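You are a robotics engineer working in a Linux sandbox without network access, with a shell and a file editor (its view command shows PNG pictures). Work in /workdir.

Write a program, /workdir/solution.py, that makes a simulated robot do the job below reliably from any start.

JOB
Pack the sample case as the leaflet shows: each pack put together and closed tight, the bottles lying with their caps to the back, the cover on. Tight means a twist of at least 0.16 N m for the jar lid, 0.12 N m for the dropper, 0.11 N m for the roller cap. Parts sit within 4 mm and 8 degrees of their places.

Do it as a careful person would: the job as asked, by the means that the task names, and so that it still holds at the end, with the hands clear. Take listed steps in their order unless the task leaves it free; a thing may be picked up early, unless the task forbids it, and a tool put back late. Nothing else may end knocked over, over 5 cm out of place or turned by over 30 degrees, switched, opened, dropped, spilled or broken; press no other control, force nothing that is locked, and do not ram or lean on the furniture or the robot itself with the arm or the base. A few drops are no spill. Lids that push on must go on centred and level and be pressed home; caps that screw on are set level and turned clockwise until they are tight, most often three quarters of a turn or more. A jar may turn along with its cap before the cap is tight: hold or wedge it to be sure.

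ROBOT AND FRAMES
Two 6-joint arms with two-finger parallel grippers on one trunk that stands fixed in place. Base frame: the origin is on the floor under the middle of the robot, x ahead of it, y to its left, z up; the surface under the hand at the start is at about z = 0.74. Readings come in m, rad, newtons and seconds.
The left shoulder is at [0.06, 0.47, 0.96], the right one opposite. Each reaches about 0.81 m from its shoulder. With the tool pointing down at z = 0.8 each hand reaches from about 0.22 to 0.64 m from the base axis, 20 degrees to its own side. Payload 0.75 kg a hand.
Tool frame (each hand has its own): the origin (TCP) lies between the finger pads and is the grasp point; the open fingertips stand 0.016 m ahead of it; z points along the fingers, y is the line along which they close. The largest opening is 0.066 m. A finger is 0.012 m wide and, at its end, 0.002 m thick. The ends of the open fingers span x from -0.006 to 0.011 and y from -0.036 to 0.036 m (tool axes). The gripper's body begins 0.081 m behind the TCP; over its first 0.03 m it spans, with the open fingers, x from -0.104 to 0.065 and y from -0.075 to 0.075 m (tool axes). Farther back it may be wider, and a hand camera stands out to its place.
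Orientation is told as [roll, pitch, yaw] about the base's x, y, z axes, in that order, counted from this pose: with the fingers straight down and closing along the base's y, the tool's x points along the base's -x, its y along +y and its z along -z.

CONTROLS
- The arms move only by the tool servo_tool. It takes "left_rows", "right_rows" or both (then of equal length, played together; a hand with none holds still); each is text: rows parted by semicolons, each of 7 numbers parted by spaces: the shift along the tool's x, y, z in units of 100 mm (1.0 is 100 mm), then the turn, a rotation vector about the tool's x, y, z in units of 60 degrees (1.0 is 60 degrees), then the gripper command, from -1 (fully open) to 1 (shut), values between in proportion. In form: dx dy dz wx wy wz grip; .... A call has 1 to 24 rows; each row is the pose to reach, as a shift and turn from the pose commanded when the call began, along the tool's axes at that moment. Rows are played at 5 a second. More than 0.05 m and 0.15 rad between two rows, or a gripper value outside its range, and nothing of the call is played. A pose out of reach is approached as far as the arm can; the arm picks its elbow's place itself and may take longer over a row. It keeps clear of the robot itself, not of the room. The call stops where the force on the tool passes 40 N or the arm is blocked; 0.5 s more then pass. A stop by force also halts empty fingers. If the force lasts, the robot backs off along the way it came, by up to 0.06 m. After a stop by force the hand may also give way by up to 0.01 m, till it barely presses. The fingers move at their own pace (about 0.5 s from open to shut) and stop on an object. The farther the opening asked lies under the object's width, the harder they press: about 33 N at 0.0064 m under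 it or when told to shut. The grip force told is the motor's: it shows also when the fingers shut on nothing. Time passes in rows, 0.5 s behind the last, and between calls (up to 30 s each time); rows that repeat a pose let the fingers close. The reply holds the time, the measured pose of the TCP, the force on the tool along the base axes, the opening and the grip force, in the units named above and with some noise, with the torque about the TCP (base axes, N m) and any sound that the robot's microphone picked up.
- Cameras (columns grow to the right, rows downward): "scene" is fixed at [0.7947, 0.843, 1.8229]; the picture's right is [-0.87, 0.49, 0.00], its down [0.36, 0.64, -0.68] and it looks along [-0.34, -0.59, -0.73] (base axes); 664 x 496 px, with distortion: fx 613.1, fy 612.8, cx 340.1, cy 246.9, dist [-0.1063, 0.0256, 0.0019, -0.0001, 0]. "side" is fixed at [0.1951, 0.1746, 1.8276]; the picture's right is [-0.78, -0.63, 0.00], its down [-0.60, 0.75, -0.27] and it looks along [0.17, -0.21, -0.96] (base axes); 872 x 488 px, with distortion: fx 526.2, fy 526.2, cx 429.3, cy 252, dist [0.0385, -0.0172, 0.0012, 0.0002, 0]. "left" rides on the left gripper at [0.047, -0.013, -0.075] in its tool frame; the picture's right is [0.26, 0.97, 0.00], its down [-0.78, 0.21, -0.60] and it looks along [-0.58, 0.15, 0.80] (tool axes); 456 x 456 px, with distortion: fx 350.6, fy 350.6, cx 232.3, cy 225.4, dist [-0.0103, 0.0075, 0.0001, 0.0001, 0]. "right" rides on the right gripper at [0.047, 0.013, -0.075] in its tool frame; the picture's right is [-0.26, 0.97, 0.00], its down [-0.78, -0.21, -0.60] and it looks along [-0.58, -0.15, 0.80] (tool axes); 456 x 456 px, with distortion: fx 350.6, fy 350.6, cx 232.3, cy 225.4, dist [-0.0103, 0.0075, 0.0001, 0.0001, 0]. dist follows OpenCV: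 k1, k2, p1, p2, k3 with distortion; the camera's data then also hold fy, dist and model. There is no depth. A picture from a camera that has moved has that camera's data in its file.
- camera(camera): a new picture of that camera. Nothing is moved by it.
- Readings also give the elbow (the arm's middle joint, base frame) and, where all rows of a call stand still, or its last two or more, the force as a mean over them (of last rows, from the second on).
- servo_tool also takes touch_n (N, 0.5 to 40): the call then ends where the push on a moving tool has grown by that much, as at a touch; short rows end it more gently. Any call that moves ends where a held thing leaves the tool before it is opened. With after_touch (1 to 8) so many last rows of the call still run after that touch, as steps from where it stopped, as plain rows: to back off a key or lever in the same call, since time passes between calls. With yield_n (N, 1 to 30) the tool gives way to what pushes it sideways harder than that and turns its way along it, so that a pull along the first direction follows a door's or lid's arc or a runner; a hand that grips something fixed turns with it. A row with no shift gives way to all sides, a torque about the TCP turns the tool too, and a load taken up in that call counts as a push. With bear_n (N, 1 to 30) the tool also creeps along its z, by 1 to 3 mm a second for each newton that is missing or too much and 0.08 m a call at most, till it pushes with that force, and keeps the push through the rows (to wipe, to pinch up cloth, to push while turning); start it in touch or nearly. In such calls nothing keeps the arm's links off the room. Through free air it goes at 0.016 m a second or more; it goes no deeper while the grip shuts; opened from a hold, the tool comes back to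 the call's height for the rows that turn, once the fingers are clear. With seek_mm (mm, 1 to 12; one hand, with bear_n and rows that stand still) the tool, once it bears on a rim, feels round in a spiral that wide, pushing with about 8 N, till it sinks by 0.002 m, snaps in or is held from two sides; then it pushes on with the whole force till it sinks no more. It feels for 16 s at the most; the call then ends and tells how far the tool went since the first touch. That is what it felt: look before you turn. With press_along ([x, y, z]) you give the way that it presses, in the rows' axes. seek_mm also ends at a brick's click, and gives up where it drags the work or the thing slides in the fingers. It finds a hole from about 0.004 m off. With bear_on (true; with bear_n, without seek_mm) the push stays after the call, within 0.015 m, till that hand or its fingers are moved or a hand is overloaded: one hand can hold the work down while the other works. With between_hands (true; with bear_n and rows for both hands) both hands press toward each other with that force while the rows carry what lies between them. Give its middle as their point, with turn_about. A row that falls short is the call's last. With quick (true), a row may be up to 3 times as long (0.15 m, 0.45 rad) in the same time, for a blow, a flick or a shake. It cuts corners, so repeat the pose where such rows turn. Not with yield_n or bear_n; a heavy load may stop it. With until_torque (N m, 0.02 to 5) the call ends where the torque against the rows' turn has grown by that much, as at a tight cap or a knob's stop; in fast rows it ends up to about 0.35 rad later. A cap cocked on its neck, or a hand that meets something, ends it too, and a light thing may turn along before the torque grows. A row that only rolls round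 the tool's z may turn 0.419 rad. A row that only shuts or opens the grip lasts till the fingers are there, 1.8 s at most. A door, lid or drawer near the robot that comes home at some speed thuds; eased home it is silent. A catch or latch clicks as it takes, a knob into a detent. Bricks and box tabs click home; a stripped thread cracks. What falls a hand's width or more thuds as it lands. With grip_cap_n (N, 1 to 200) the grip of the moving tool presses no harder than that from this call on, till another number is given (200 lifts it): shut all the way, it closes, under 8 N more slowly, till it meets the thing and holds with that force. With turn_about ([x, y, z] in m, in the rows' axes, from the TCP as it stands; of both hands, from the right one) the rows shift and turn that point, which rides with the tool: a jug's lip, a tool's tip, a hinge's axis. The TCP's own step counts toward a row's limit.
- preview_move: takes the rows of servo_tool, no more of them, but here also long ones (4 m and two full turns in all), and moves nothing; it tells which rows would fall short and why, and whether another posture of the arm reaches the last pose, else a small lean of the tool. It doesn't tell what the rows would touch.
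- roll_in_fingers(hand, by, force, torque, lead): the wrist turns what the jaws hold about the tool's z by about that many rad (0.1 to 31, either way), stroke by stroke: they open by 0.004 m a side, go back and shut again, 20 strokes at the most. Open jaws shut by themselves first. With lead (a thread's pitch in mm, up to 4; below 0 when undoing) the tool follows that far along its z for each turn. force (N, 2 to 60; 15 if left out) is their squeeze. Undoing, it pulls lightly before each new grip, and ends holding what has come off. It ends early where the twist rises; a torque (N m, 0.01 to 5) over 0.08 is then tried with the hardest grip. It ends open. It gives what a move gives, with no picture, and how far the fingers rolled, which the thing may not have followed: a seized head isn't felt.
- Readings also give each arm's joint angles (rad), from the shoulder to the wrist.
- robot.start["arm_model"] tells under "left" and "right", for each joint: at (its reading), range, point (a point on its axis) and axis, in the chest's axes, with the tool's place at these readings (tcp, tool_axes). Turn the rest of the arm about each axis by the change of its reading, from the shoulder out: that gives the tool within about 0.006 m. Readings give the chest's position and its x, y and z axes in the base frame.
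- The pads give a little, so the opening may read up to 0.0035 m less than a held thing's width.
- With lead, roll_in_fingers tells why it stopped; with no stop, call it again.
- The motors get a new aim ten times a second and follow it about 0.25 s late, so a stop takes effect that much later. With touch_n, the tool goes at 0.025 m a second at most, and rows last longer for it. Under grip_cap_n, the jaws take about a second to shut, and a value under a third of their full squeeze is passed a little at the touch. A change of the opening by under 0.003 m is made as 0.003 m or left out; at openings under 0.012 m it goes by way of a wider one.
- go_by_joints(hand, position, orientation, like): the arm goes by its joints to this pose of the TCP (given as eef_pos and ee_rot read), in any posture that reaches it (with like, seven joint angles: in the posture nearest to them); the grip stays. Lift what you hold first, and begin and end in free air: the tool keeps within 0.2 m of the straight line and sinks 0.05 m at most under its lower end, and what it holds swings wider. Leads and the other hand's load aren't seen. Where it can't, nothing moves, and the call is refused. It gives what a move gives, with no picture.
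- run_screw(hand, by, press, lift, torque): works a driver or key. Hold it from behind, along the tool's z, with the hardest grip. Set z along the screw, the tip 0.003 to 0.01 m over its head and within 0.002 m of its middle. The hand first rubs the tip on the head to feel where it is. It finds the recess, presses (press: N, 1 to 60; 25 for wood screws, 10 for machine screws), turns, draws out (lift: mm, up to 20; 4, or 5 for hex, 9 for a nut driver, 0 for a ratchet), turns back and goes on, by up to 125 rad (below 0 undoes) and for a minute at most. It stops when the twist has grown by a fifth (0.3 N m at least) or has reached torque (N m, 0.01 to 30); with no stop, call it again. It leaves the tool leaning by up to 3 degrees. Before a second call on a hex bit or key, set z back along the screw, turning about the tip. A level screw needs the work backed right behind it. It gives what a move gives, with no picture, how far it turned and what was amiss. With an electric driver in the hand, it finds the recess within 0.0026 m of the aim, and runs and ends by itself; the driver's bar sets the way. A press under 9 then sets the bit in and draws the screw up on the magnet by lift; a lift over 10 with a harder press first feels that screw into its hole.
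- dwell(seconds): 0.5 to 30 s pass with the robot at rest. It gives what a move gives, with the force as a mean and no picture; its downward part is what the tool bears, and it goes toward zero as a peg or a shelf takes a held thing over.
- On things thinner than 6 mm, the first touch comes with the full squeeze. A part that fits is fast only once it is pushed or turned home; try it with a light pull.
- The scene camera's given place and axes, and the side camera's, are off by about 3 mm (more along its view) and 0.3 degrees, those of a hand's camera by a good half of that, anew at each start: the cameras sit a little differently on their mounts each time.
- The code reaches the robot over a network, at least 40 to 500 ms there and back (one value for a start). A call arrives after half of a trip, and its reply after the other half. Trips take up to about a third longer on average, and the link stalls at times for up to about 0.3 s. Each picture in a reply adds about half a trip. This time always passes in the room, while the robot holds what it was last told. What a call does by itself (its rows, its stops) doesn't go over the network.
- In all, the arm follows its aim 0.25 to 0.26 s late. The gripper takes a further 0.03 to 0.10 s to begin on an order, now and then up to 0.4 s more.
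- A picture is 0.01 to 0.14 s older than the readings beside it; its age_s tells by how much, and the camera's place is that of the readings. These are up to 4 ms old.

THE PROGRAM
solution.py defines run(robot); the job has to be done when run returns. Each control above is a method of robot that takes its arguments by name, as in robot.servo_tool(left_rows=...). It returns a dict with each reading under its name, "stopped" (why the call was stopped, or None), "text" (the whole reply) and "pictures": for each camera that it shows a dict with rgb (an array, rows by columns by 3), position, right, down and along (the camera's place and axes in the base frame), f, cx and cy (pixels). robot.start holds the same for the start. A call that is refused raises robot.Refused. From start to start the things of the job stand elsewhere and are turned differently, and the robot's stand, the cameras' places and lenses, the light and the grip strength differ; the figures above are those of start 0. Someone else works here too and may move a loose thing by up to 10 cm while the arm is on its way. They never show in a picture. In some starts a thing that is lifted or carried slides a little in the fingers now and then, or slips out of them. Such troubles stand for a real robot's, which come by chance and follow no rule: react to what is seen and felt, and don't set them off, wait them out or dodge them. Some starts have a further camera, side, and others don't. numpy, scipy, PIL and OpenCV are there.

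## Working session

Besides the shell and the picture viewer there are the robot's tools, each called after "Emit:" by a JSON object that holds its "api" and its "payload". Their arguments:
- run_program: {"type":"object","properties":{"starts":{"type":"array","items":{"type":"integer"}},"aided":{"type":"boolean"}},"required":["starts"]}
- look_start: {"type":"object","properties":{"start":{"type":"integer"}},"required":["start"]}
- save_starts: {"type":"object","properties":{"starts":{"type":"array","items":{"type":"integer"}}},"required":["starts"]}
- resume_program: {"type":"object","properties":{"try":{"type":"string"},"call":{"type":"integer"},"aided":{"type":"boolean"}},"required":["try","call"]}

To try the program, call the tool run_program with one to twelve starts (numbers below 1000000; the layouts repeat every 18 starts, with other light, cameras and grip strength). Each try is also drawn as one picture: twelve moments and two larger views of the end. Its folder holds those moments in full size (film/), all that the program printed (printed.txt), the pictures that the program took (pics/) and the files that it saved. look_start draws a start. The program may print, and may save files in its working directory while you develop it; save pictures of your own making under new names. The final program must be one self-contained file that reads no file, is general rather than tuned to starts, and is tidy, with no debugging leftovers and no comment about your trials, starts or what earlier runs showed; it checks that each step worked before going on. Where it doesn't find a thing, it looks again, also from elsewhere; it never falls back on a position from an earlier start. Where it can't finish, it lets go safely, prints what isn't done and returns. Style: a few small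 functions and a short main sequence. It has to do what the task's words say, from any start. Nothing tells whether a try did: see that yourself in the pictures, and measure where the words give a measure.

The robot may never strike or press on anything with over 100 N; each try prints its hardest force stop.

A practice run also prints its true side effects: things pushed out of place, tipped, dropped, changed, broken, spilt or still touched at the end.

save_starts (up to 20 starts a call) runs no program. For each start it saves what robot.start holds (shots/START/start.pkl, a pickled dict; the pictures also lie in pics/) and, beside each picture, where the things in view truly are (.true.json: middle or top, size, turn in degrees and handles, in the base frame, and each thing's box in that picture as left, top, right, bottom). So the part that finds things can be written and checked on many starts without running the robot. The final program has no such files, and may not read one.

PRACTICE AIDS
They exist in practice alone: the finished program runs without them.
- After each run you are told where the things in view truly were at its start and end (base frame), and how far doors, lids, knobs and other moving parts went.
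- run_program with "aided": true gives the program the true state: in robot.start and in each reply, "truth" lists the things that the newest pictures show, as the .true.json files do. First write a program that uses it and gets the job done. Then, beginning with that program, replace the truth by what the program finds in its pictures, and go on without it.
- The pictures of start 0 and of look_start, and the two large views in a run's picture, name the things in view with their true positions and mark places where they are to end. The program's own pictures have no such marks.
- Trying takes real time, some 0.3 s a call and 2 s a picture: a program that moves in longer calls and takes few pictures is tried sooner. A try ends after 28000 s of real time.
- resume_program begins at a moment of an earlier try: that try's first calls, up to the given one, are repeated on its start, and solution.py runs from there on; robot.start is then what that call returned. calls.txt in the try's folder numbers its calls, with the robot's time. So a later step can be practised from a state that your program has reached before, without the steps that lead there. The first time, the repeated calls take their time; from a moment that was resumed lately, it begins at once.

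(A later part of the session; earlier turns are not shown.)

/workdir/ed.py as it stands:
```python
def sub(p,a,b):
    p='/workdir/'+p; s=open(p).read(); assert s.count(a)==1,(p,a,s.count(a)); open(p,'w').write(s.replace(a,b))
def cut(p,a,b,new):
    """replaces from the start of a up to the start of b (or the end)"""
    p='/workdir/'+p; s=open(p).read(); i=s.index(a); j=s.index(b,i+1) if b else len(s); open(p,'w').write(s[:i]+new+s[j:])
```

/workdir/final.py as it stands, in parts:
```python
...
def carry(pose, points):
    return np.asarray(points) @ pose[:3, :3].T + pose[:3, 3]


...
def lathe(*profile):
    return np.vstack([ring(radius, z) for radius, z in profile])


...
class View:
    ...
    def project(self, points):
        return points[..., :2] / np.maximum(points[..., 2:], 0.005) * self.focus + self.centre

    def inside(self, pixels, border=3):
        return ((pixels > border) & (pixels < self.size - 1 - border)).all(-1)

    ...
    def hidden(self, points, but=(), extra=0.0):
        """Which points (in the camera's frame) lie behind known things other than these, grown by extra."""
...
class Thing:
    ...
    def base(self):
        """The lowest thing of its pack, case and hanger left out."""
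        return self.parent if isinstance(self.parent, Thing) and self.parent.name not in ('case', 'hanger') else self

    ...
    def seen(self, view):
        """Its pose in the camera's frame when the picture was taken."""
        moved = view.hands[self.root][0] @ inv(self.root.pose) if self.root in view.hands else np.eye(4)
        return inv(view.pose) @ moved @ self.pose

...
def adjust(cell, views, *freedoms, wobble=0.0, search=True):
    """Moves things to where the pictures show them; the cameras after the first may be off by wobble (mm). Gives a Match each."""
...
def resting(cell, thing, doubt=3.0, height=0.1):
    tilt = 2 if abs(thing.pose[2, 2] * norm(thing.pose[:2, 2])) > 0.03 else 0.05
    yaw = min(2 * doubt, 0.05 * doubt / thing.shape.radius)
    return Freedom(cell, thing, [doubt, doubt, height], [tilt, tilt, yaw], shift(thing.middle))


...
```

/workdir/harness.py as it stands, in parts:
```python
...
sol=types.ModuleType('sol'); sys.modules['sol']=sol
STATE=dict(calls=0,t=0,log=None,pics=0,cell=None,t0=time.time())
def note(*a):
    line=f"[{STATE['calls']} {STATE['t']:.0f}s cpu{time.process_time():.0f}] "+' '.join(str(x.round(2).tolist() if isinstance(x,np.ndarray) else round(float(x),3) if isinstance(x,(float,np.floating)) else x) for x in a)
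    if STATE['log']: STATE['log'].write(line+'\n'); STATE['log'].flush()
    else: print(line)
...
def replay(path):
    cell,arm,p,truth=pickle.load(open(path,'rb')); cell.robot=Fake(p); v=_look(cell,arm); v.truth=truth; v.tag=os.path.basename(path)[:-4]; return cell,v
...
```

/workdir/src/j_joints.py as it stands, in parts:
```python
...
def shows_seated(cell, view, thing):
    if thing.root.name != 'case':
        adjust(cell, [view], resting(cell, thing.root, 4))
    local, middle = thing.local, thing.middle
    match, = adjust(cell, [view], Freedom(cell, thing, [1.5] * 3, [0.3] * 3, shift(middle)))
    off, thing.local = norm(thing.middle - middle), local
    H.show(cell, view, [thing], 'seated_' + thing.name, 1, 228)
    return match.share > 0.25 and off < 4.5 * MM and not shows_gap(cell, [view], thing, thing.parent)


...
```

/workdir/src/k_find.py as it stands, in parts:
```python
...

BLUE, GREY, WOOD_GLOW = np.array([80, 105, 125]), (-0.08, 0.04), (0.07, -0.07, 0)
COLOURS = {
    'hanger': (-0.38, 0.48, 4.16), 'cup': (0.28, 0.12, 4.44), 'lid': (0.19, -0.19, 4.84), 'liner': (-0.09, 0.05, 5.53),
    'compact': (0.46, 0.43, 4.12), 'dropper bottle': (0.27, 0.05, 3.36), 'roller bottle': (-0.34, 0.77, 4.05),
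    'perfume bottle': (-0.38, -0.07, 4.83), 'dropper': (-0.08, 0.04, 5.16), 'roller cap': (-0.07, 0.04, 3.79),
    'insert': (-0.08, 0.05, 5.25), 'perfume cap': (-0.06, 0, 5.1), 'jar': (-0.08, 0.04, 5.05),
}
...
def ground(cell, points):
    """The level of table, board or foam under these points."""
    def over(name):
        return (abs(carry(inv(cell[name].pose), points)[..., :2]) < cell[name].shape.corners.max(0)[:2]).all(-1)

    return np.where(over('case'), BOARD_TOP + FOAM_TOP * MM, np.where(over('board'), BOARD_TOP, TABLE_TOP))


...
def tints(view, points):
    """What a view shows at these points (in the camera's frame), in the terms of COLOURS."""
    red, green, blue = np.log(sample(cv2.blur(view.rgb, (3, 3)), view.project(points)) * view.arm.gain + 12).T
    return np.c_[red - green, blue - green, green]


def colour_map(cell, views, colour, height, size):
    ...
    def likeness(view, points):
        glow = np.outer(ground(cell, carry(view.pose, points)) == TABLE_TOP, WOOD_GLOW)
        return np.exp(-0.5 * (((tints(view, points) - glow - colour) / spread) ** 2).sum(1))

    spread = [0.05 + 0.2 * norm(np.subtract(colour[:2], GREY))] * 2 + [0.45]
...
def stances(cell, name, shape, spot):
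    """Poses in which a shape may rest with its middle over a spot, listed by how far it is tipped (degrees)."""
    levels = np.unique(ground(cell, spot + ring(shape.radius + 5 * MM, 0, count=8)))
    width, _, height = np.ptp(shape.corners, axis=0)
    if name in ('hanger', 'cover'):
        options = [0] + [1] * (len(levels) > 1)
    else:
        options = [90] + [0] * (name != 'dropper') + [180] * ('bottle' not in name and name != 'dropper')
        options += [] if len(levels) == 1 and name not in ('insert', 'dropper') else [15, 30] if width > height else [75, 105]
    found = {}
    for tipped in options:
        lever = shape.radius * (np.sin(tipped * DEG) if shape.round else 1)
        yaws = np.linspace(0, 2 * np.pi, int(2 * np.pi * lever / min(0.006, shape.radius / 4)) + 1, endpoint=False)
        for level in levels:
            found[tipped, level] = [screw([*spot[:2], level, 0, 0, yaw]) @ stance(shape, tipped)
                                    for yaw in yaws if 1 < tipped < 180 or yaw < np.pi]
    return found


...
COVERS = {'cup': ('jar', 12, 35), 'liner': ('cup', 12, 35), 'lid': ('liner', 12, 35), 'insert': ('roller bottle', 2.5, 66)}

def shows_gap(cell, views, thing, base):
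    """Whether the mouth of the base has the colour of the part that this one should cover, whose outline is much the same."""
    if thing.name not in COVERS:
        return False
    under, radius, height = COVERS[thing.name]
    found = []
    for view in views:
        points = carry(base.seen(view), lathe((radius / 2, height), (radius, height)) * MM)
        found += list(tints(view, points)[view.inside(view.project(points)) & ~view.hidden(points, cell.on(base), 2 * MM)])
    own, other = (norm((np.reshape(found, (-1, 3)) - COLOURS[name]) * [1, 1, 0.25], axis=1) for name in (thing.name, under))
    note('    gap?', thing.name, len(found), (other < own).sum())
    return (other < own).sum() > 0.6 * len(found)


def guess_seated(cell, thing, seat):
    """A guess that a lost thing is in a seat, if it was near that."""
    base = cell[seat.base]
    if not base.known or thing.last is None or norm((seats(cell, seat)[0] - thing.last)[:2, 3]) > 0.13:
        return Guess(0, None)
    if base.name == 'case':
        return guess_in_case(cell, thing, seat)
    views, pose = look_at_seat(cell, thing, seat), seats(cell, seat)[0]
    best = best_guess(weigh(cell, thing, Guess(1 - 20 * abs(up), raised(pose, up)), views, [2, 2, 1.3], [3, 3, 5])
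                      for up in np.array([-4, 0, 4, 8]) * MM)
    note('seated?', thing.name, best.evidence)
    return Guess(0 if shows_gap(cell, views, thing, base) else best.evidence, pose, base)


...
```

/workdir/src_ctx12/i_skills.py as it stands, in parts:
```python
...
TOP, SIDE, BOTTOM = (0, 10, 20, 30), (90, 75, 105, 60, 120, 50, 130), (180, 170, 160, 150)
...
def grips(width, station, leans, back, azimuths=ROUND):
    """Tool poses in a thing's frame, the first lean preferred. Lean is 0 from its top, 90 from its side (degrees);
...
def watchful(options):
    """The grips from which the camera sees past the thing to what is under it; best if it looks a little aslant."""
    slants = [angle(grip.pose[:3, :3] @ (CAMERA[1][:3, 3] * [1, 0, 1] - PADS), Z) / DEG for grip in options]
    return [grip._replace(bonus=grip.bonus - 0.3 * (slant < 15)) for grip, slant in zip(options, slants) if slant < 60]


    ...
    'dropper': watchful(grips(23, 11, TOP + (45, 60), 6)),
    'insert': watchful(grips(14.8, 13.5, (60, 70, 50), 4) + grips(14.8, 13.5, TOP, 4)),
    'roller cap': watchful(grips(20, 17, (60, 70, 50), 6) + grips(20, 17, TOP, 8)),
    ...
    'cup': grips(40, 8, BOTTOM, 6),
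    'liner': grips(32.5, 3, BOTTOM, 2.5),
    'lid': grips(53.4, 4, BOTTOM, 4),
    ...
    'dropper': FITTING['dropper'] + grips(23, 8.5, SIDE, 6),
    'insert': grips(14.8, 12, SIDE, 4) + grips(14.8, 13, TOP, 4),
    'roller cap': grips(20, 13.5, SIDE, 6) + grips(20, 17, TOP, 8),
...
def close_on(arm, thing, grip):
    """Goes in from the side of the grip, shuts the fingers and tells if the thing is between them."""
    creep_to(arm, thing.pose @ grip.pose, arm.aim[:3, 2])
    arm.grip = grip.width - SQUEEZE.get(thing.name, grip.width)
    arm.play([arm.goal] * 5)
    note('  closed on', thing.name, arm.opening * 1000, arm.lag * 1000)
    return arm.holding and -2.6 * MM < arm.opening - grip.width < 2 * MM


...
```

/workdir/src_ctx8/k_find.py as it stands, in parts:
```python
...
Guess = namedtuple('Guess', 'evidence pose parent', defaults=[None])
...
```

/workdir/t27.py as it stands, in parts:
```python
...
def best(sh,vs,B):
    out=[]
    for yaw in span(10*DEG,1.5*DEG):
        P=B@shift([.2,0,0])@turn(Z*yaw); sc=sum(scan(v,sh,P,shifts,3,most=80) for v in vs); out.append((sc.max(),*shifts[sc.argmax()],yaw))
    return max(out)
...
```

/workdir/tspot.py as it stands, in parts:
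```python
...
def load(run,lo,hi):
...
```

```bash
cd /workdir; cat src/l_job.py src/e_things.py
```

```text
# ---------------------------------------------------------------- the job

SEARCH_ORDER = ['hanger', 'cup', 'compact', 'dropper bottle', 'roller bottle', 'perfume bottle', 'liner', 'lid', 'roller cap',
                'cover', 'insert', 'perfume cap', 'jar']
TWIST = {'lid': 0.16, 'dropper': 0.12, 'roller cap': 0.11}
PRESS = {'insert': (16, 10.5 * MM), 'perfume cap': (27, 8 * MM)}
HOME = {'lid': 22.5, 'dropper': 62, 'roller cap': 52, 'insert': 55, 'perfume cap': 60.5}


def stand_ready(cell, bottle, enough=0.1):
    """Stands a bottle where the right hand can work on its neck, from above and from the side."""
    def rate(pose):
        ways = [way_on_top(cell, cell.right, bottle, pose, height, 44 * MM) for height in (65, 125)]
        ways.append(best_way(cell, cell.right, [pose @ grip.pose for grip in grips(0, 70, [60], 6, ROUND[::2])],
                             lambda at: [raised(at, 40 * MM), backed(at)], 30 * MM, cell.on(bottle)))
        return min(way.score if way else 0 for way in ways)

    def handy(pose):
        return 1.7 - 5 * norm(pose[:2, 3] - [0.42, -0.25])

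    for _ in range(3):
        upright = angle(bottle.pose[:3, 2], Z) < 3 * DEG and bottle.pose[2, 3] < BOARD_TOP + 5 * MM
        score = rate(bottle.pose) if upright else 0
        note('stand_ready', bottle.name, score)
        if score > enough or relocate(cell, bottle, 0, rate, score + 0.3) or score > 0.4:
            return
        if not relocate(cell, bottle, 90, handy, 0.3) and not make_room(cell, bottle):
            break
    raise Trouble(f'found no place to stand the {bottle.name}')


def fetch(cell, arms, thing, goals, but):
    """Gets a thing into a hand so that it can be set at one of the goals; shifts it or its neighbours if need be."""
    def plan_from(pose):
        return plan_move(cell, thing, holds(cell, arms, thing, grips_on(cell, thing, FITTING), pose), goals, but)

    def score_from(pose):
        return getattr(plan_from(pose), 'score', 0)

    def take():
        for tipped in [tipped for tipped in rests(thing) if tipped < 180 and thing.parent is None]:
            if (score := score_from(thing.pose)) < 0.7:
                relocate(cell, thing, tipped, score_from, score + 0.3)
        direct, any_grip = plan_from(thing.pose), grips_on(cell, thing, CARRYING) + FOOT[thing.name]
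        for plan in [direct] if direct else holds(cell, cell.arms, thing, any_grip, thing.pose)[:1]:
            grasp(cell, thing, plan)
            lift_off(cell, plan.arm, thing)
        return thing.root in cell.arms or make_room(cell, thing)

    for _ in range(8):
        held = thing.root in cell.arms
        if held and way_down(cell, thing.root, thing, present_grip(thing), goals, but):
            return
        if not (regrip(cell, thing, goals, but, score_from) if held else take()):
            break
    raise Trouble(f'found no way to take the {thing.name} to its seat')


def put_in(cell, thing):
    seat = SEATS[thing.name]
    base = cell[seat.base]
    empty_hands(cell, but=thing)
    if thing.root not in cell.arms:
        review(cell, thing, base)
    if 'bottle' in base.name:
        stand_ready(cell, base, 1.1)
    fetch(cell, [cell.right] if 'bottle' in base.name else cell.arms, thing, seats(cell, seat), cell.on(base.root))
    mate(cell, thing, seat)


def press_home(cell, thing):
    empty_hands(cell)
    stand_ready(cell, thing.parent)
    press_in(cell, cell.right, thing, *PRESS[thing.name])
    thing.local, thing.tight = shift(Z * HOME[thing.name] * MM), True


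def screw_tight(cell, cap):
    pack = cap.parent
    arm = cell.left if pack.name == 'jar' else cell.right
    empty_hands(cell)
    if pack.name != 'jar':
        stand_ready(cell, pack)
    run_down(cell, arm, cap)
    local = tighten(cell, cap, TWIST[cap.name])
    cap.local, cap.tight = shift(Z * HOME[cap.name] * MM), True
    if pack.name != 'jar':
        pack.parent, pack.local = cell.other(arm), local
    release(cell.other(pack.root))


JOB = [
    (put_in, 'jar'), (put_in, 'cup'), (put_in, 'liner'), (put_in, 'lid'), (screw_tight, 'lid'),
    (put_in, 'dropper'), (screw_tight, 'dropper'), (put_in, 'dropper bottle'),
    (put_in, 'insert'), (press_home, 'insert'), (put_in, 'roller cap'), (screw_tight, 'roller cap'), (put_in, 'roller bottle'),
    (put_in, 'perfume cap'), (press_home, 'perfume cap'), (put_in, 'perfume bottle'),
    (put_in, 'compact'), (put_in, 'cover'),
]


def steps_left(cell):
    return [(action, name) for action, name in JOB
            if not (cell[name].parent is cell[SEATS[name].base] if action is put_in else cell[name].tight)]


def back_off(cell, trouble):
    """Reports the trouble, opens the empty hands and takes both hands clear of what they may touch."""
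    note('TROUBLE', trouble)
    print(f'Setback: {trouble}.')
    for arm in sorted(cell.arms, key=lambda arm: bool(cell.held(arm))):
        arm.push = np.zeros(3)
        with suppress(Trouble):
            if thing := cell.held(arm):
                if arm.pose[2, 3] < BOARD_TOP + 0.14:
                    arm.move(raised(arm.aim, lift(thing)), 0.05)
            elif arm.holding or arm.pose[2, 3] < BOARD_TOP + 0.12 or cell.clearance(arm, [arm.q]) < 10 * MM:
                release(arm)
        with suppress(Trouble):
            arm.anchor()


def persist(cell, action, *arguments):
    for _ in range(2):
        try:
            return action(cell, *arguments)
        except (Trouble, ValueError) as trouble:
            back_off(cell, trouble)
    return action(cell, *arguments)


def get_ready(cell):
    """Finds the case, calibrates the arms on it and finds the parts."""
    with cell.wary(0.112):
        for arm in cell.arms:
            arm.anchor()
        persist(cell, find_case)
        views = persist(cell, calibrate, cell.left) + persist(cell, calibrate, cell.right) + persist(cell, survey)
    for arm in cell.arms:
        balance(cell, arm, [view for view in views if view.arm is arm])
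    H.save(cell, 'surveyed')
    cell['dropper'].parent, cell['dropper'].local = cell['hanger'], HANGING
    for name in SEARCH_ORDER:
        persist(cell, find, cell[name], views, 2.5)
    persist(cell, orient_caps, cell.known())


def work(cell):
    """Does the steps in their order; after trouble it finds what has gone astray and goes on from how things stand."""
    failures = Counter()
    while left := steps_left(cell):
        action, name = step = left[0]
        try:
            for thing in cell.things.values():
                if thing.local is None:
                    search(cell, thing)
            if steps_left(cell)[:1] == [step]:
                H.save(cell, f'{action.__name__}_{name}'.replace(' ', '_'))
                if failures[step] % 3 == 2:
                    empty_hands(cell)
                action(cell, cell[name])
        except (Trouble, ValueError) as trouble:
            failures[step] += 1
            back_off(cell, trouble)
            if failures[step] > 6:
                raise


def run(robot):
    cell = Cell(robot)
    try:
        get_ready(cell)
        work(cell)
    except Exception as trouble:
        H.crash()
        print(f'Stopped: {trouble}. Not done:', ', '.join(f'{action.__name__} ({name})' for action, name in steps_left(cell)))
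        with suppress(Trouble):
            empty_hands(cell)
    for arm in cell.arms:
        with suppress(Trouble):
            cell.park(arm)


# ---------------------------------------------------------------- the things (mm; z runs from the foot up)

BOARD_TOP, TABLE_TOP, FOAM_TOP = 0.75, 0.74, 26


def dome(radius, top):
    return [(radius * np.cos(a), top - radius + radius * np.sin(a)) for a in np.array([0, 30, 60, 85]) * DEG]


SHAPES = {
    'case': Shape(block(158, 254, 0, 6), np.vstack([block(144, 240, 6, 24.8), rectangle(141.6, 237.6, FOAM_TOP)]), step=4,
                  marks=[ring(27.2, FOAM_TOP, 34, 84), rectangle(48.5, 48.5, FOAM_TOP, -38, 84),
                         rectangle(108, 35.5, FOAM_TOP, 0, 18), rectangle(82.5, 22.8, FOAM_TOP, 0, -29),
                         rectangle(90, 42.4, FOAM_TOP, 0, -83)]),
    'board': Shape(block(320, 880, -10, 0), step=6),
    'leaflet': Shape(np.vstack([rectangle(2, 420, -2), rectangle(2, 420, 259, x=150)]), block(182, 418, -10, -7, x=99), step=8),
    'hanger': Shape(block(64, 60, 0, 3), block(44, 3, 3, 61.5, y=28), block(44, 3, 3, 61.5, y=-28),
                    block(48, 60, 61.5, 64.5), step=3),
    'jar': Shape(lathe((26.2, 0), (26.2, 22)), lathe((23.8, 22), (23.8, 32)), marks=[ring(21.6, 32), ring(21.7, 4.8)],
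                 clear=True),
    'cup': Shape(lathe((20, 0), (20.4, 27)), lathe((24, 27), (24, 28)), marks=[ring(18.5, 28)]),
    'liner': Shape(lathe((15, 0), (17, 6.5)), lathe((23.6, 6.5), (23.6, 8))),
    'lid': Shape(lathe((26.5, 0), (26.5, 17)), marks=[ring(24.3, 0)]),
    'dropper bottle': Shape(lathe((16.2, 0), (16.2, 52.5), (13.7, 58.2), (8.8, 61.8)), lathe((8.8, 61.8), (8.8, 76))),
    'dropper': Shape(lathe((2, -52), (3.5, -44), (3.5, 0)), lathe((11.5, 0), (11.5, 17)), lathe((6.7, 17), *dome(6.7, 42))),
    'roller bottle': Shape(lathe((8.8, 0), (9.9, 1.2), (9.9, 50.3), (8.2, 52)), lathe((7.4, 52), (7.4, 63))),
    'insert': Shape(lathe((5.2, 0), (5.4, 8)), lathe((7.5, 8), (7.5, 16)), lathe(*dome(4.5, 20)), step=1),
    'roller cap': Shape(lathe((10, 0), (10, 26.4)), marks=[ring(8.3, 0)]),
    'perfume bottle': Shape(block(23, 39.4, 0.2, 59.8), lathe((8.3, 59.8), (8.3, 71)), lathe((5.6, 71), (5.6, 82))),
    'perfume cap': Shape(lathe((11.3, 0), (11.3, 27)), marks=[ring(8.3, 0)]),
    'compact': Shape(block(45.2, 45.2, 0, 18), marks=[ring(10.9, 18), ring(13.1, 18)]),
    'cover': Shape(block(248, 152, 0, 56), lathe((11.7, 56), (11.7, 74.3)), clear=True, step=4),
}
HANGING = shift(Z * 64.5 * MM)
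TABLE = Shape(block(900, 1300, -300, -10, x=285), block(3000, 200, -300, 1000, y=-750), step=500)
STAND = Shape(block(430, 1210, 760, 835, x=-30), *(np.vstack([ring(radius, z, 60, y, 12) for z in (835, top)])
                                                   for y in (470, -470) for radius, top in ((110, 855), (80, 1020))), step=500)
UNKNOWN = Shape(block(900, 1400, -120, 0, x=640), step=500)


class Thing:
    """Something with a shape and a pose, which is given in the frame of its parent: a hand, a thing or the room."""

    def __init__(self, name, shape):
        self.name, self.shape = name, shape
        self.parent, self.local, self.last = None, None, None
        self.tight = False

    @property
    def known(self):
        return self.local is not None and (not isinstance(self.parent, Thing) or self.parent.known)

    @property
    def pose(self):
        return self.local if self.parent is None else self.parent.pose @ self.local

    @property
    def root(self):
        """The hand that carries it, or the lowest thing of its pack."""
        return self if self.parent is None else self.parent.root if isinstance(self.parent, Thing) else self.parent

    @property
    def base(self):
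        """The lowest thing of its pack, case and hanger left out."""
        return self.parent if isinstance(self.parent, Thing) and self.parent.name not in ('case', 'hanger') else self

    def distance(self, points):
        return self.shape.distance(carry(inv(self.pose), points))

    def put(self, pose, parent=None):
        self.parent, self.local = parent, pose if parent is None else inv(parent.pose) @ pose

    def lose(self):
        self.last, self.parent, self.local = self.pose, None, None

    def seen(self, view):
        """Its pose in the camera's frame when the picture was taken."""
        moved = view.hands[self.root][0] @ inv(self.root.pose) if self.root in view.hands else np.eye(4)
        return inv(view.pose) @ moved @ self.pose

    @property
    def middle(self):
        return carry(self.pose, self.shape.middle)

    def bears(self, other):
        return other is self or isinstance(other.parent, Thing) and self.bears(other.parent)
```

```bash
cd /workdir; cat tcol3.py; cat tspot.py; cat tins.py | head -40; ls runs | tail -30; cat build.py
```

```text
import harness as H,glob,pickle,sys,numpy as np,collections
import sol
from sol import *
H.STATE['quiet']=1; sol.note=lambda *a:None
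c=collections.Counter()
order=['jar','cup','liner','lid']
for top,d,n,a,row in pickle.load(open('tcol.pkl','rb')):
    cell,v=H.replay(f'{d}/looks/{n:04d}.pkl'); k=order.index(top)
    if k: c[top,'on',bool(shows_gap(cell,[v],cell[top],cell['jar']))]+=1
    if k<3: c[order[k+1],'off',bool(shows_gap(cell,[v],cell[order[k+1]],cell['jar']))]+=1
for name,on,d,n,*_ in pickle.load(open('tcol2.pkl','rb')):
    if name=='insert':
        cell,v=H.replay(f'{d}/looks/{n:04d}.pkl'); adjust(cell,[v],resting(cell,cell['roller bottle'])); c[name,'on' if on else 'off',bool(shows_gap(cell,[v],cell[name],cell['roller bottle']))]+=1
print(sorted(c.items()))
import harness as H,glob,pickle,sys,numpy as np,cv2
import sol
from sol import *
H.STATE['quiet']=1
def load(run,lo,hi):
    fs=[f for f in sorted(glob.glob(f'runs/{run}/looks/*.pkl')) if lo<=int(f[-8:-4])<=hi]
    cell=H.replay(fs[-1])[0]; views=[]
    for f in fs:
        c,v=H.replay(f)
        if v.arm is None: continue
        arm=cell.left if v.arm.name=='left' else cell.right
        v.hands={(cell.left if h.name=='left' else cell.right):x for h,x in v.hands.items()}; v.arm=arm; views.append(v)
    return cell,views
if __name__=='__main__':
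    cell,views=load('055_start141',55,204); t=np.array([.485,-.5,.748])+[-.0056,-.0035,0]
    tiles=[]
    for v in views:
        cell.furnish(v); p=carry(inv(v.pose),t)[None]
        if v.inside(v.project(p),10)[0]:
            im=cv2.resize(cv2.getRectSubPix(v.rgb,(100,100),tuple(map(float,v.project(p)[0]))),None,fx=2.5,fy=2.5,interpolation=cv2.INTER_CUBIC)
            cv2.putText(im,v.tag,(3,14),0,.5,(255,0,0),1); tiles.append(im); print(v.tag,norm(p).round(2),v.hidden(p),tints(v,p).round(2),tints(v,carry(inv(v.pose),t+[0.02,0,-.008])[None]).round(2))
    cv2.imwrite('view/a.png',np.hstack(tiles[:5])[...,::-1])
    sc=np.maximum(*(colour_map(cell,views,COLOURS['insert'],z,0.0075) for z in (.0075,.01)))
    spots=carry(cell['board'].pose,SPOTS.reshape(-1,3)); k=np.argsort(norm((spots-t)[:,:2],axis=1))[:9]; print(sc.ravel()[k].round(2),sc.max())
    print(likely_spots(cell,cell['insert'],views).round(3))
import sys
from bench import *
for k in (4,7):
    run=sorted(glob.glob('runs/040_*'))[k]
    cell,views,at,sv=load(run); n='insert'; P=cell[n].local
    for m in SEARCH_ORDER[SEARCH_ORDER.index(n):]: cell[m].local=None
    vs=[v for t,v in views.items() if t<=at[n]]
    for v in vs: cell.furnish(v)
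    tr=views[max(t for t in views if t<=at[n])].truth; m='roller bottle'; true=np.array(tr[n]['centre'])+cell[m].middle-tr[m]['centre']; vs=showing(vs,true)
    gs=[weigh(cell,cell[n],Guess(1,shift(true)@turn(Z*a*DEG)@turn(Y*tr[n]['tilt']*DEG)@shift(-SHAPES[n].middle)),vs,.1) for a in range(0,360,10)]; g=best_guess(gs); P=g.pose; true=carry(P,SHAPES[n].middle); print(tr[n],g.evidence)
    print(run,P[:3,2].round(2),true.round(4),[v.arm.name for v in vs])
    shifts=grid(span(.004,.001),span(.004,.001),[0])
    for blur in (2,3):
      for v in vs:
        s=scan(v,SHAPES[n],P,shifts,blur,most=40); print('  ',blur,round(norm(v.pose[:3,3]-true),2),s.max().round(2),shifts[s.argmax()]*1000,s[len(s)//2].round(2),end=' |')
      print()
    spot=true+[.003,-.002,0]; across=span(.014,.002); shifts=grid(across,across,[0])
    for (tp,lev),poses in stances(cell,n,SHAPES[n],spot).items():
        sc=np.array([sum(scan(v,SHAPES[n],p,shifts,2.,most=40) for v in vs) for p in poses]); k,j=np.unravel_index(sc.argmax(),sc.shape)
        print(tp,lev,len(poses),sc.max().round(2),poses[k][:3,2].round(2),((carry(poses[k],SHAPES[n].middle)+shifts[j]-true)*1000).round(1))
053_start109
053_start110
053_start111
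053_start112
053_start113
053_start114
053_start115
053_start117
054_start126
054_start128
054_start130
054_start134
054_start136
054_start137
054_start138
054_start139
054_start140
054_start141
054_start143
055_start127
055_start129
055_start131
055_start132
055_start133
055_start135
055_start136
055_start137
055_start138
055_start139
055_start141
"""dev: src/*.py without the logging -> final.py (copy to solution.py for a real try; loader.py is the dev loader)"""
import ast,glob,re
text=''.join(open(f).read() for f in sorted(glob.glob('/workdir/src/*.py'))); lines=text.split('\n'); drop=set()
for n in ast.walk(ast.parse(text)):
    if isinstance(n,(ast.Expr,ast.Assign)) and any(isinstance(m,ast.Name) and m.id in('note','H') for m in ast.walk(n)): drop|=set(range(n.lineno-1,n.end_lineno))
text='\n'.join(l for k,l in enumerate(lines) if k not in drop and not l.endswith('# dev')); lines=text.split('\n')
for n in ast.walk(ast.parse(text)):
    if isinstance(n,ast.ExceptHandler) and n.name and not any(isinstance(m,ast.Name) and m.id==n.name for m in ast.walk(n)): lines[n.lineno-1]=lines[n.lineno-1].replace(' as '+n.name,'')
text='\n'.join(lines); open('/workdir/final.py','w').write(text); tree=ast.parse(text)
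for f in ast.walk(tree):
    if isinstance(f,ast.FunctionDef):
        names=[m for m in ast.walk(f) if isinstance(m,ast.Name)]; loads={m.id for m in names if isinstance(m.ctx,ast.Load)}
        un=({m.id for m in names if isinstance(m.ctx,ast.Store)}|{a.arg for a in f.args.args})-loads-{'_','self'}
        if un: print('unused in',f.name,un)
words=re.findall(r'\w+',text)
print('used once:',[n for n in [f.name for f in ast.walk(tree) if isinstance(f,(ast.FunctionDef,ast.ClassDef))]+[m.id for s in tree.body if isinstance(s,ast.Assign) for t in s.targets for m in ast.walk(t) if isinstance(m,ast.Name)] if words.count(n)==1])
print(len(lines),'lines; over 130:',sum(len(l)>130 for l in lines),'longest',max(map(len,lines)))
```

```bash
cd /workdir; cat src/f_cell.py src/d_arm.py
```

```text
# ---------------------------------------------------------------- the work cell

class Cell:
    """Both arms, what is known of the things, and moves that keep clear of them."""

    def __init__(self, robot):
        self.robot = robot
        self.left, self.right = self.arms = Arm(self, 'left', 1), Arm(self, 'right', -1)
        self.things = {name: Thing(name, shape) for name, shape in SHAPES.items()}
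        self.room, self.heard = [], ''
        self.random = np.random.default_rng(0)

    def __getitem__(self, name):
        return self.things[name]

    def call(self, control, **arguments):
        try:
            reply = getattr(self.robot, control)(**arguments)
        except self.robot.Refused as refusal:
            raise Trouble(f'{control} was refused: {refusal}')
        if 'time_s' in reply:
            self.heard += ''.join(line for line in reply['text'].splitlines() if line.startswith('heard'))
            for arm in self.arms:
                arm.read(reply)
        return reply

    def other(self, arm):
        return self.right if arm is self.left else self.left

    def known(self):
        return [thing for thing in self.things.values() if thing.known]

    def loose(self):
        """The things that rest by themselves and that anybody may move."""
        return [thing for thing in self.known() if thing.parent is None and thing.name not in ('board', 'leaflet')]

    def held(self, arm):
        return next((thing for thing in self.known() if thing.parent is arm), None)

    def check_holds(self):
        """Raises Trouble if a hand no longer has its thing."""
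        for arm, other in self.arms, self.arms[::-1]:
            if (thing := self.held(arm)) and not arm.holding:
                thing.put(thing.pose, other) if other.holding and not self.held(other) else thing.lose()
                raise Trouble(f'the {thing.name} slipped out of the {arm.name} hand')

    def pack(self, root):
        """Everything that a hand carries, or a thing with all that is on it."""
        return [thing for thing in self.known() if thing.root is root]

    def on(self, thing):
        """A thing with all that is on it."""
        return [part for part in self.things.values() if thing.bears(part)]

    def look(self, arm=None):
        """A picture from a hand's camera, or else from the scene camera."""
        self.call('dwell', seconds=0.5)
        self.check_holds()
        name = arm.name if arm else 'scene'
        view = View(self.call('camera', camera=name)['pictures'][name])
        view.arm, view.hands = arm, {hand: (hand.pose, hand.opening) for hand in self.arms}
        if arm:
            view.q, view.rest = arm.q, inv(arm.shoulder @ links(arm.q)[2] @ CAMERA[arm.side]) @ view.told
            view.pose = arm.pose @ CAMERA[arm.side] @ view.rest @ screw(arm.errors[12:])
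        self.furnish(view)
        return view

    def furnish(self, view):
        """Tells a view all that is known to stand in its way."""
        view.blockers = [(thing, thing.shape, thing.seen(view), 0.5 * MM) for thing in self.known()
                         if not thing.shape.clear and thing.name != 'board']
        for hand, (pose, opening) in view.hands.items():
            tool, margin = (inv(hand.mount), 0.7 * MM) if hand is view.arm else (inv(view.pose) @ pose, 2 * MM)
            view.blockers += [((hand, k), shape, tool @ at, margin) for k, (shape, at) in enumerate(hand.pieces(opening))]
            view.blockers += [] if hand is view.arm else [(hand, PALM, tool, margin)]

    def load(self, arm):
        """Points (tool frame) on all that a hand carries."""
        back = inv(arm.pose)
        return np.vstack([np.zeros((0, 3))] + [carry(back @ thing.pose, thing.shape.skin) for thing in self.pack(arm)])

    def obstacles(self, arm, but=()):
        things = [(thing.shape, thing.pose) for thing in self.known() if thing.root is not arm and thing not in but]
        things += [(STAND, np.eye(4)), *self.room] + ([(TABLE, self['board'].pose)] if self['board'].known else [])
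        return [(shape, carry(pose, shape.middle), inv(pose)) for shape, pose in things]

    def clearance(self, arm, path, opening=None, load=None, but=(), obstacles=None):
        """How far the arm and its load stay from everything else on this path, up to 40 mm."""
        load = self.load(arm) if load is None else load
        balls = np.vstack([arm.balls(q, opening, load) for q in path])
        least = 40 * MM
        for shape, middle, back in self.obstacles(arm, but) if obstacles is None else obstacles:
            near = balls[norm(balls[:, :3] - middle, axis=1) < balls[:, 3] + shape.radius + least]
            least = np.min(shape.distance(carry(back, near[:, :3])) - near[:, 3], initial=least)
        other = self.other(arm)
        return least if other in but else min(least, between_balls(balls, other.balls(other.q)))

    def park(self, arm):
        if not self.pack(arm) and arm.goal is not arm.home:
            self.travel(arm, arm.home, alone=False)
            arm.goal = arm.home

    def rise(self, arm):
        """Lifts a hand and its load above whatever may stand on the table."""
        q, load = arm.goal, self.load(arm)
        while (arm.balls(q, None, load) @ [0, 0, 1, -1]).min() < BOARD_TOP + 0.085 and is_sound(q - 0.03 * np.eye(6)[1], 0):
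            q = q - 0.03 * np.eye(6)[1]
        if q is not arm.goal:
            self.travel(arm, q, alone=False)

    @contextmanager
    def wary(self, height):
        """Keeps the arms out of the room over the table up to this height, where there may be things not yet seen."""
        self.room.append((UNKNOWN, shift(Z * (BOARD_TOP + height))))
        try:
            yield
        finally:
            self.room.pop()

    def travel(self, arm, goal, margin=20 * MM, alone=True):
        """Takes the arm to these joint angles on a free way, which may begin and end close to things."""
        if alone:
            self.park(self.other(arm))
        start, load, obstacles = arm.goal, self.load(arm), self.obstacles(arm)
        ends = [(arm.tool(q)[:3, 3], self.clearance(arm, [q], load=load, obstacles=obstacles)) for q in (start, goal)]

        def free(a, b):
            shares = np.linspace(0, 1, int(abs((b - a) * [4, 4, 3, 2, 2, 1]).max() / 0.1) + 2)[1:]
            for share in sorted(shares, key=lambda s: round(s * len(shares)) % 4):
                q = a + share * (b - a)
                at = arm.tool(q)[:3, 3]
                needed = min(margin, *(room - 2 * MM + 0.15 * norm(at - end) for end, room in ends))
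                if not is_sound(q, -0.04) or self.clearance(arm, [q], load=load, obstacles=obstacles) < needed:
                    return False
            return True

        way = find_way(start, goal, free, self.random)
        while way:
            last = next(k for k in range(len(way) - 1, -1, -1) if k == 0 or free(arm.goal, way[k]))
            arm.swing(way[last])
            del way[:last + 1]


def between_balls(a, b):
    return (cdist(a[:, :3], b[:, :3]) - a[:, 3:] - b[:, 3]).min()


def find_way(start, goal, free, random):
    """Joint angles to pass from start to goal, each step free: straight, or by growing a tree from both ends."""
    trees, lift = ([[start]], [[goal]]), np.array([0, -1, 0, 0, 0, 0.0])
    if free(start, goal):
        return [goal]
    for count in range(400):
        own, far = trees[count % 2], trees[1 - count % 2]
        way = own[0] if count < 8 else own[random.integers(len(own))]
        step = lift * 0.1 * (1 + count // 2) if count < 8 else random.normal(0.2 * lift, 0.3) * random.uniform(0.3, 1.5)
        new = np.clip(way[-1] + step, LOWEST + 0.05, HIGHEST - 0.05)
        if not free(way[-1], new):
            continue
        own.append(way + [new])
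        meeting = min(far, key=lambda other: norm(other[-1] - new) + other[-1][1])
        if free(new, meeting[-1]):
            whole = own[-1] + meeting[::-1]
            return (whole[::-1] if count % 2 else whole)[1:]
    raise Trouble('found no free way')


# ---------------------------------------------------------------- an arm

WIDEST = 0.0661
STIFFNESS = np.array([250, 265, 400, 60, 100, 12.0])
LEARNING = np.array([0.1, 0.25, 0.15, 0, 0, 0])
ERROR_SPREAD = np.r_[[0.03] * 6, [0.01, 0.01, 0.005, 0.006, 0.006, 0.02], 0.0012, 0.0012, 0.0025, [0.004] * 3]


class Arm:
    """One arm: its readings, their calibration, and motion that makes up for sag and friction.

    Joint angles (q) are as the motors read them. `errors` holds what lies between them and the truth:
    six joint offsets, a step of the shoulder and a step of the camera on its mount.
    """

    def __init__(self, cell, name, side):
        self.cell, self.name, self.side = cell, name, side
        self.shoulder = shift([0.06, 0.47 * side, 0.96])
        self.signs = np.array([-side, 1, 1, -side, 1, -side])
        self.errors, self.trails = np.zeros(18), np.zeros((2, 6))
        self.grip = WIDEST
        self.home = self.posture(shift([0.28, 0.42 * side, 1.05]) @ DOWN)
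        self.read(cell.robot.start)
        self.forget()

    def read(self, reply):
        q = np.delete(reply[self.name + '_joint angles'], 2) * self.signs - [0, 0, np.pi / 2, 0, 0, 0]
        told = shift(reply[self.name + '_eef_pos'])
        told[:3, :3] = Rotation.from_euler('xyz', reply[self.name + '_ee_rot']).as_matrix() @ DOWN[:3, :3]
        weights = np.repeat([8.0, 1.5], 3)
        rates, rest = jacobian(q) * weights[:, None], small_step(self.shoulder @ links(q)[2], told) * weights
        self.q = q + np.linalg.solve(rates.T @ rates + np.eye(6), rates.T @ rest)
        self.opening = reply[self.name + '_opening']
        self.holding = self.opening > 4 * MM and reply[self.name + '_grip_force'] > 1
        self.force, self.torque = np.array(reply[self.name + '_force']), np.array(reply[self.name + '_wrist_torque'])

    def tool(self, q, errors=None):
        errors = self.errors if errors is None else errors
        return self.shoulder @ screw(errors[6:12]) @ links(q + errors[:6])[2]

    @property
    def pose(self):
        return self.tool(self.q)

    @property
    def aim(self):
        return self.tool(self.goal)

    @property
    def mount(self):
        return CAMERA[self.side] @ screw(self.errors[12:])

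    def posture(self, pose, margin=0.06):
        q = posture(inv(self.shoulder @ screw(self.errors[6:12])) @ pose)
        return q - self.errors[:6] if q is not None and is_sound(q - self.errors[:6], margin) else None

    def line(self, q, poses):
        """The joint angles along these poses, going on from q; None where the arm cannot follow them."""
        path = [q]
        for pose in poses:
            path.append(self.posture(pose, 0.01))
            if path[-1] is None or abs(path[-1] - path[-2]).max() > 0.45:
                return None
        return path[1:]

    def balls(self, q, opening=None, load=None):
        """Balls (x, y, z, radius) that fill forearm and hand; load adds points (tool frame) of what it holds."""
        _, fore, tool = (self.shoulder @ screw(self.errors[6:12]) @ link for link in links(q + self.errors[:6]))
        one = FINGER_BALLS + [0, (self.opening if opening is None else opening) / 2, 0, 0]
        hand = np.vstack([one, one * [1, -1, 1, 1], PALM_BALLS] + ([] if load is None else [np.c_[load, 0 * load[:, 0]]]))
        return np.vstack([np.c_[carry(pose, balls[:, :3]), balls[:, 3]] for pose, balls in
                          ((fore, FOREARM_BALLS), (tool, hand))])

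    def pieces(self, opening=None, fingers=FINGERS):
        """The fingers as (shape, pose in the tool's frame)."""
        half = (self.opening if opening is None else opening) / 2
        return [(shape, shift(Y * half * side)) for shape, side in zip(fingers, (1, -1))]

    def command(self, q):
        """The pose to order so that the joints come to rest at q and press with the force `push`."""
        sag, slack = sag_and_slack(q)
        self.leaning = np.clip(self.leaning + (q + self.trim - self.target) / 0.0015, -1, 1)
        self.goal, self.target = q, q + self.trim
        bend = self.push @ self.aim[:3, :3] @ jacobian(q)[:3] / STIFFNESS if self.push.any() else 0
        trail = self.trails.mean(0) + (slack + (self.trails[1] - self.trails[0]) / 2) * self.leaning
        return self.shoulder @ links(self.target - sag + trail + bend)[2]

    def swing(self, q):
        """Goes straight in joint space, and learns how far the joints trail when they turn one way or the other."""
        self.trim = np.zeros(6)
        fine = [links(part)[2] for part in np.linspace(self.goal, q, 21)]
        longest = max(max(norm(step[:3]) / 0.035, norm(step[3:]) / 0.11) for step in map(small_step, fine, fine[1:]))
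        count = int(max(20 * longest, abs(q - self.goal).max() / 0.15)) + 1
        self.play([q + (self.goal - q) * left / count for left in [*range(count - 1, 0, -1), 0.4, 0.1, 0]])
        self.trails += LEARNING * np.clip(q - self.q, -0.01, 0.01) * [self.leaning == -1, self.leaning == 1]

    def anchor(self):
        """Orders the present pose outright, so that the rows that follow count from a known one."""
        order = self.command(self.goal)
        like = np.insert((self.goal + [0, 0, np.pi / 2, 0, 0, 0]) * self.signs, 2, 0)
        turned = Rotation.from_matrix(order[:3, :3] @ DOWN[:3, :3]).as_euler('xyz')
        self.cell.call('go_by_joints', hand=self.name, position=order[:3, 3].tolist(), orientation=turned.tolist(),
                       like=like.tolist())
        self.order = order

    def play(self, path):
        """Plays a row for each set of joint angles, and more where one would be too long."""
        poses = [self.order]
        for q in path:
            poses += steps(poses[-1], self.command(q), 0.047, 0.142)
        for first in range(1, len(poses), 24):
            orders = poses[first:first + 24]
            rows = [[*unscrew(inv(self.order) @ order) * np.repeat([10, 3 / np.pi], 3), 1 - 2 * self.grip / WIDEST]
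                    for order in orders]
            text = ';'.join(' '.join(f'{number:.5f}' for number in row) for row in rows)
            self.order = orders[-1]
            stopped = self.cell.call('servo_tool', **{self.name + '_rows': text})['stopped']
            if stopped:
                self.forget()
            self.cell.check_holds()
            if stopped:
                raise Trouble(f'the {self.name} arm was stopped: {stopped}')

    def forget(self):
        """Takes the measured pose for the commanded one, as the robot does after a stop."""
        self.goal = self.target = self.q
        self.leaning, self.trim, self.push = np.zeros(6), np.zeros(6), np.zeros(3)
        self.order = self.shoulder @ links(self.q)[2]

    def follow(self, poses):
        path = self.line(self.goal, poses)
        if path is None:
            raise Trouble(f'the {self.name} arm cannot reach there')
        self.play(path)

    def move(self, pose, speed=0.1):
        """Goes in a straight line."""
        self.follow(steps(self.aim, pose, speed / 5))

    @property
    def lag(self):
        return self.aim[:3, 3] - self.pose[:3, 3]

    def correct(self, free=np.zeros(3)):
        """Trims the big joints so that the next move makes up the lag, except along the direction `free`."""
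        rates = self.aim[:3, :3] @ jacobian(self.goal)[:3, :3]
        lag = self.lag - free * (self.lag @ free)
        self.trim[:3] += 0.6 * np.linalg.solve(rates.T @ rates + 0.002 * np.eye(3), rates.T @ lag)

    def settle(self, within=MM, free=np.zeros(3)):
        for _ in range(3):
            if norm(self.lag - free * (self.lag @ free)) > within:
                self.correct(free)
                self.play([self.goal])

    def press(self, force):
        self.push = np.array(force, float)
        self.play([self.goal] * 2)

        self.grip = float(np.clip(opening, 0, WIDEST))
        self.play([self.goal] * 2)


def steps(start, end, length=0.02, turned=0.12):
    """Poses along the straight way from start (left out) to end."""
    step = unscrew(inv(start) @ end)
    count = int(max(norm(step[:3]) / length, norm(step[3:]) / turned)) + 1
    return [start @ screw(step * (k + 1) / count) for k in range(count)]
```

```bash
cd /workdir; cp -r src src_ctx13; python3 - <<'EOF'
from ed import *
# A
sub('src/k_find.py',"(0.07, -0.07, 0)","(0.06, -0.06, 0)")
sub('src/k_find.py',"""        glow = np.outer(ground(cell, carry(view.pose, points)) == TABLE_TOP, WOOD_GLOW)
        return np.exp(-0.5 * (((tints(view, points) - glow - colour) / spread) ** 2).sum(1))
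""","""        off, glow = tints(view, points) - colour, np.outer(ground(cell, carry(view.pose, points)) == TABLE_TOP, WOOD_GLOW)
        return np.exp(-0.5 * np.minimum(norm(off / spread, axis=1), norm((off - glow) / spread, axis=1)) ** 2)
""")
# B
sub('src/k_find.py',"""        options = [90] + [0] * (name != 'dropper') + [180] * ('bottle' not in name and name != 'dropper')
""","""        options = [90] if name == 'dropper' else [90, 0] if 'bottle' in name else [90, 0, 149 if name == 'insert' else 180]
""")
# C
sub('src/i_skills.py',"watchful(grips(14.8, 13.5, (60, 70, 50), 4) + grips(14.8, 13.5, TOP, 4))","watchful(grips(13.8, 13.5, (60, 70, 50), 4) + grips(13.8, 13.5, TOP, 4))")
sub('src/i_skills.py',"grips(14.8, 12, SIDE, 4) + grips(14.8, 13, TOP, 4)","grips(13.8, 12, SIDE, 4) + grips(13.8, 13, TOP, 4)")
sub('src/i_skills.py',"grips(32.5, 3, BOTTOM, 2.5)","grips(33.5, 3, BOTTOM, 2.5)")
EOF
grep -h "closed on" runs/055_*/log.txt runs/05[012]_*/log.txt runs/04[89]_*/log.txt 2>/dev/null | sed 's/.*closed on //' | awk '{n=$1; k=2; if ($2 !~ /^[0-9.]+$/) {n=$1" "$2; k=3}; printf "%s %.1f\n", n, $k}' | sort | python3 -c "
import sys,collections
d=collections.defaultdict(list)
for l in sys.stdin:
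    *n,v=l.split(); d[' '.join(n)].append(float(v))
for n,v in d.items(): print(n,sorted(collections.Counter(round(x*2)/2 for x in v).items()))
"
```

```text
compact [(0.0, 1), (45.0, 22)]
cover [(23.0, 11), (23.5, 8)]
cup [(45.0, 1), (45.5, 3), (46.0, 6), (46.5, 7)]
dropper [(21.5, 6), (22.0, 26), (22.5, 2)]
dropper bottle [(31.0, 17), (31.5, 11), (32.0, 24), (32.5, 1)]
insert [(13.5, 6), (14.0, 14), (15.0, 1)]
jar [(49.0, 1), (49.5, 12), (50.0, 17), (50.5, 8), (51.0, 10)]
lid [(52.0, 5), (52.5, 10), (53.0, 19), (53.5, 1)]
liner [(45.0, 2), (45.5, 11), (46.0, 6)]
perfume bottle [(39.0, 32), (39.5, 7), (40.0, 1)]
perfume cap [(21.0, 2), (21.5, 7), (22.0, 7)]
roller bottle [(18.0, 1), (18.5, 41), (19.0, 1)]
roller cap [(19.0, 36), (19.5, 11)]
```

```bash
cd /workdir; python3 - <<'EOF'
from ed import *
sub('src/i_skills.py',"< arm.opening - grip.width < 2 * MM","< arm.opening - grip.width < 1.1 * MM")
# E
cut('src/k_find.py',"def shows_gap(","def guess_seated(",'''def own_colour(cell, views, thing, base):
    """How much of the base's mouth has this part's colour and not that of the part under it, whose outline is much the same."""
    under, radius, height = COVERS[thing.name]
    found = []
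    for view in views:
        points = carry(base.seen(view), lathe((radius / 2, height), (radius, height)) * MM)
        found += list(tints(view, points)[view.inside(view.project(points)) & ~view.hidden(points, cell.on(base), 2 * MM)])
    own, other = (norm((np.reshape(found, (-1, 3)) - COLOURS[name]) * [1, 1, 0.25], axis=1) for name in (thing.name, under))
    note('    own colour', thing.name, len(found), (own < other).sum())
    return ((own < other).sum() + 0.5) / (len(found) + 1)


''')
sub('src/k_find.py',"""    return Guess(0 if shows_gap(cell, views, thing, base) else best.evidence, pose, base)
""","""    if thing.name in COVERS:
        return Guess((best.evidence + 2.5) * own_colour(cell, views, thing, base), pose, base)
    return Guess(best.evidence, pose, base)
""")
sub('src/j_joints.py',"""    return match.share > 0.25 and off < 4.5 * MM and not shows_gap(cell, [view], thing, thing.parent)
""","""    covers = thing.name not in COVERS or own_colour(cell, [view], thing, thing.parent) > 0.4
    return match.share > 0.25 and off < 4.5 * MM and covers
""")
EOF
cat > tcol4.py <<'EOF'
import harness as H,glob,pickle,sys,numpy as np,collections
import sol
from sol import *
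H.STATE['quiet']=1; sol.note=lambda *a:None
c=collections.defaultdict(list)
order=['jar','cup','liner','lid']
for top,d,n,a,row in pickle.load(open('tcol.pkl','rb')):
    cell,v=H.replay(f'{d}/looks/{n:04d}.pkl'); k=order.index(top)
    if k: c[top,'on'].append(own_colour(cell,[v],cell[top],cell['jar']))
    if k<3: c[order[k+1],'off'].append(own_colour(cell,[v],cell[order[k+1]],cell['jar']))
for name,on,d,n,*_ in pickle.load(open('tcol2.pkl','rb')):
    if name=='insert':
        cell,v=H.replay(f'{d}/looks/{n:04d}.pkl'); adjust(cell,[v],resting(cell,cell['roller bottle'])); c[name,'on' if on else 'off'].append(own_colour(cell,[v],cell[name],cell['roller bottle']))
for k,v in sorted(c.items()): print(k,len(v),np.percentile(v,[0,3,10,50,90,97,100]).round(2))
EOF
time python3 tcol4.py
```

```text
('cup', 'off') 26 [0.01 0.01 0.01 0.01 0.01 0.01 0.01]
('cup', 'on') 48 [0.99 0.99 0.99 0.99 0.99 0.99 0.99]
('insert', 'off') 26 [0.01 0.01 0.01 0.01 0.65 0.99 0.99]
('insert', 'on') 6 [0.99 0.99 0.99 0.99 0.99 0.99 0.99]
('lid', 'off') 42 [0.01 0.01 0.01 0.01 0.01 0.01 0.01]
('lid', 'on') 40 [0.89 0.93 0.95 0.99 0.99 0.99 0.99]
('liner', 'off') 48 [0.01 0.01 0.01 0.01 0.01 0.01 0.01]
('liner', 'on') 42 [0.99 0.99 0.99 0.99 0.99 0.99 0.99]
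real	0m5.212s
user	0m4.565s
sys	0m0.338s
```

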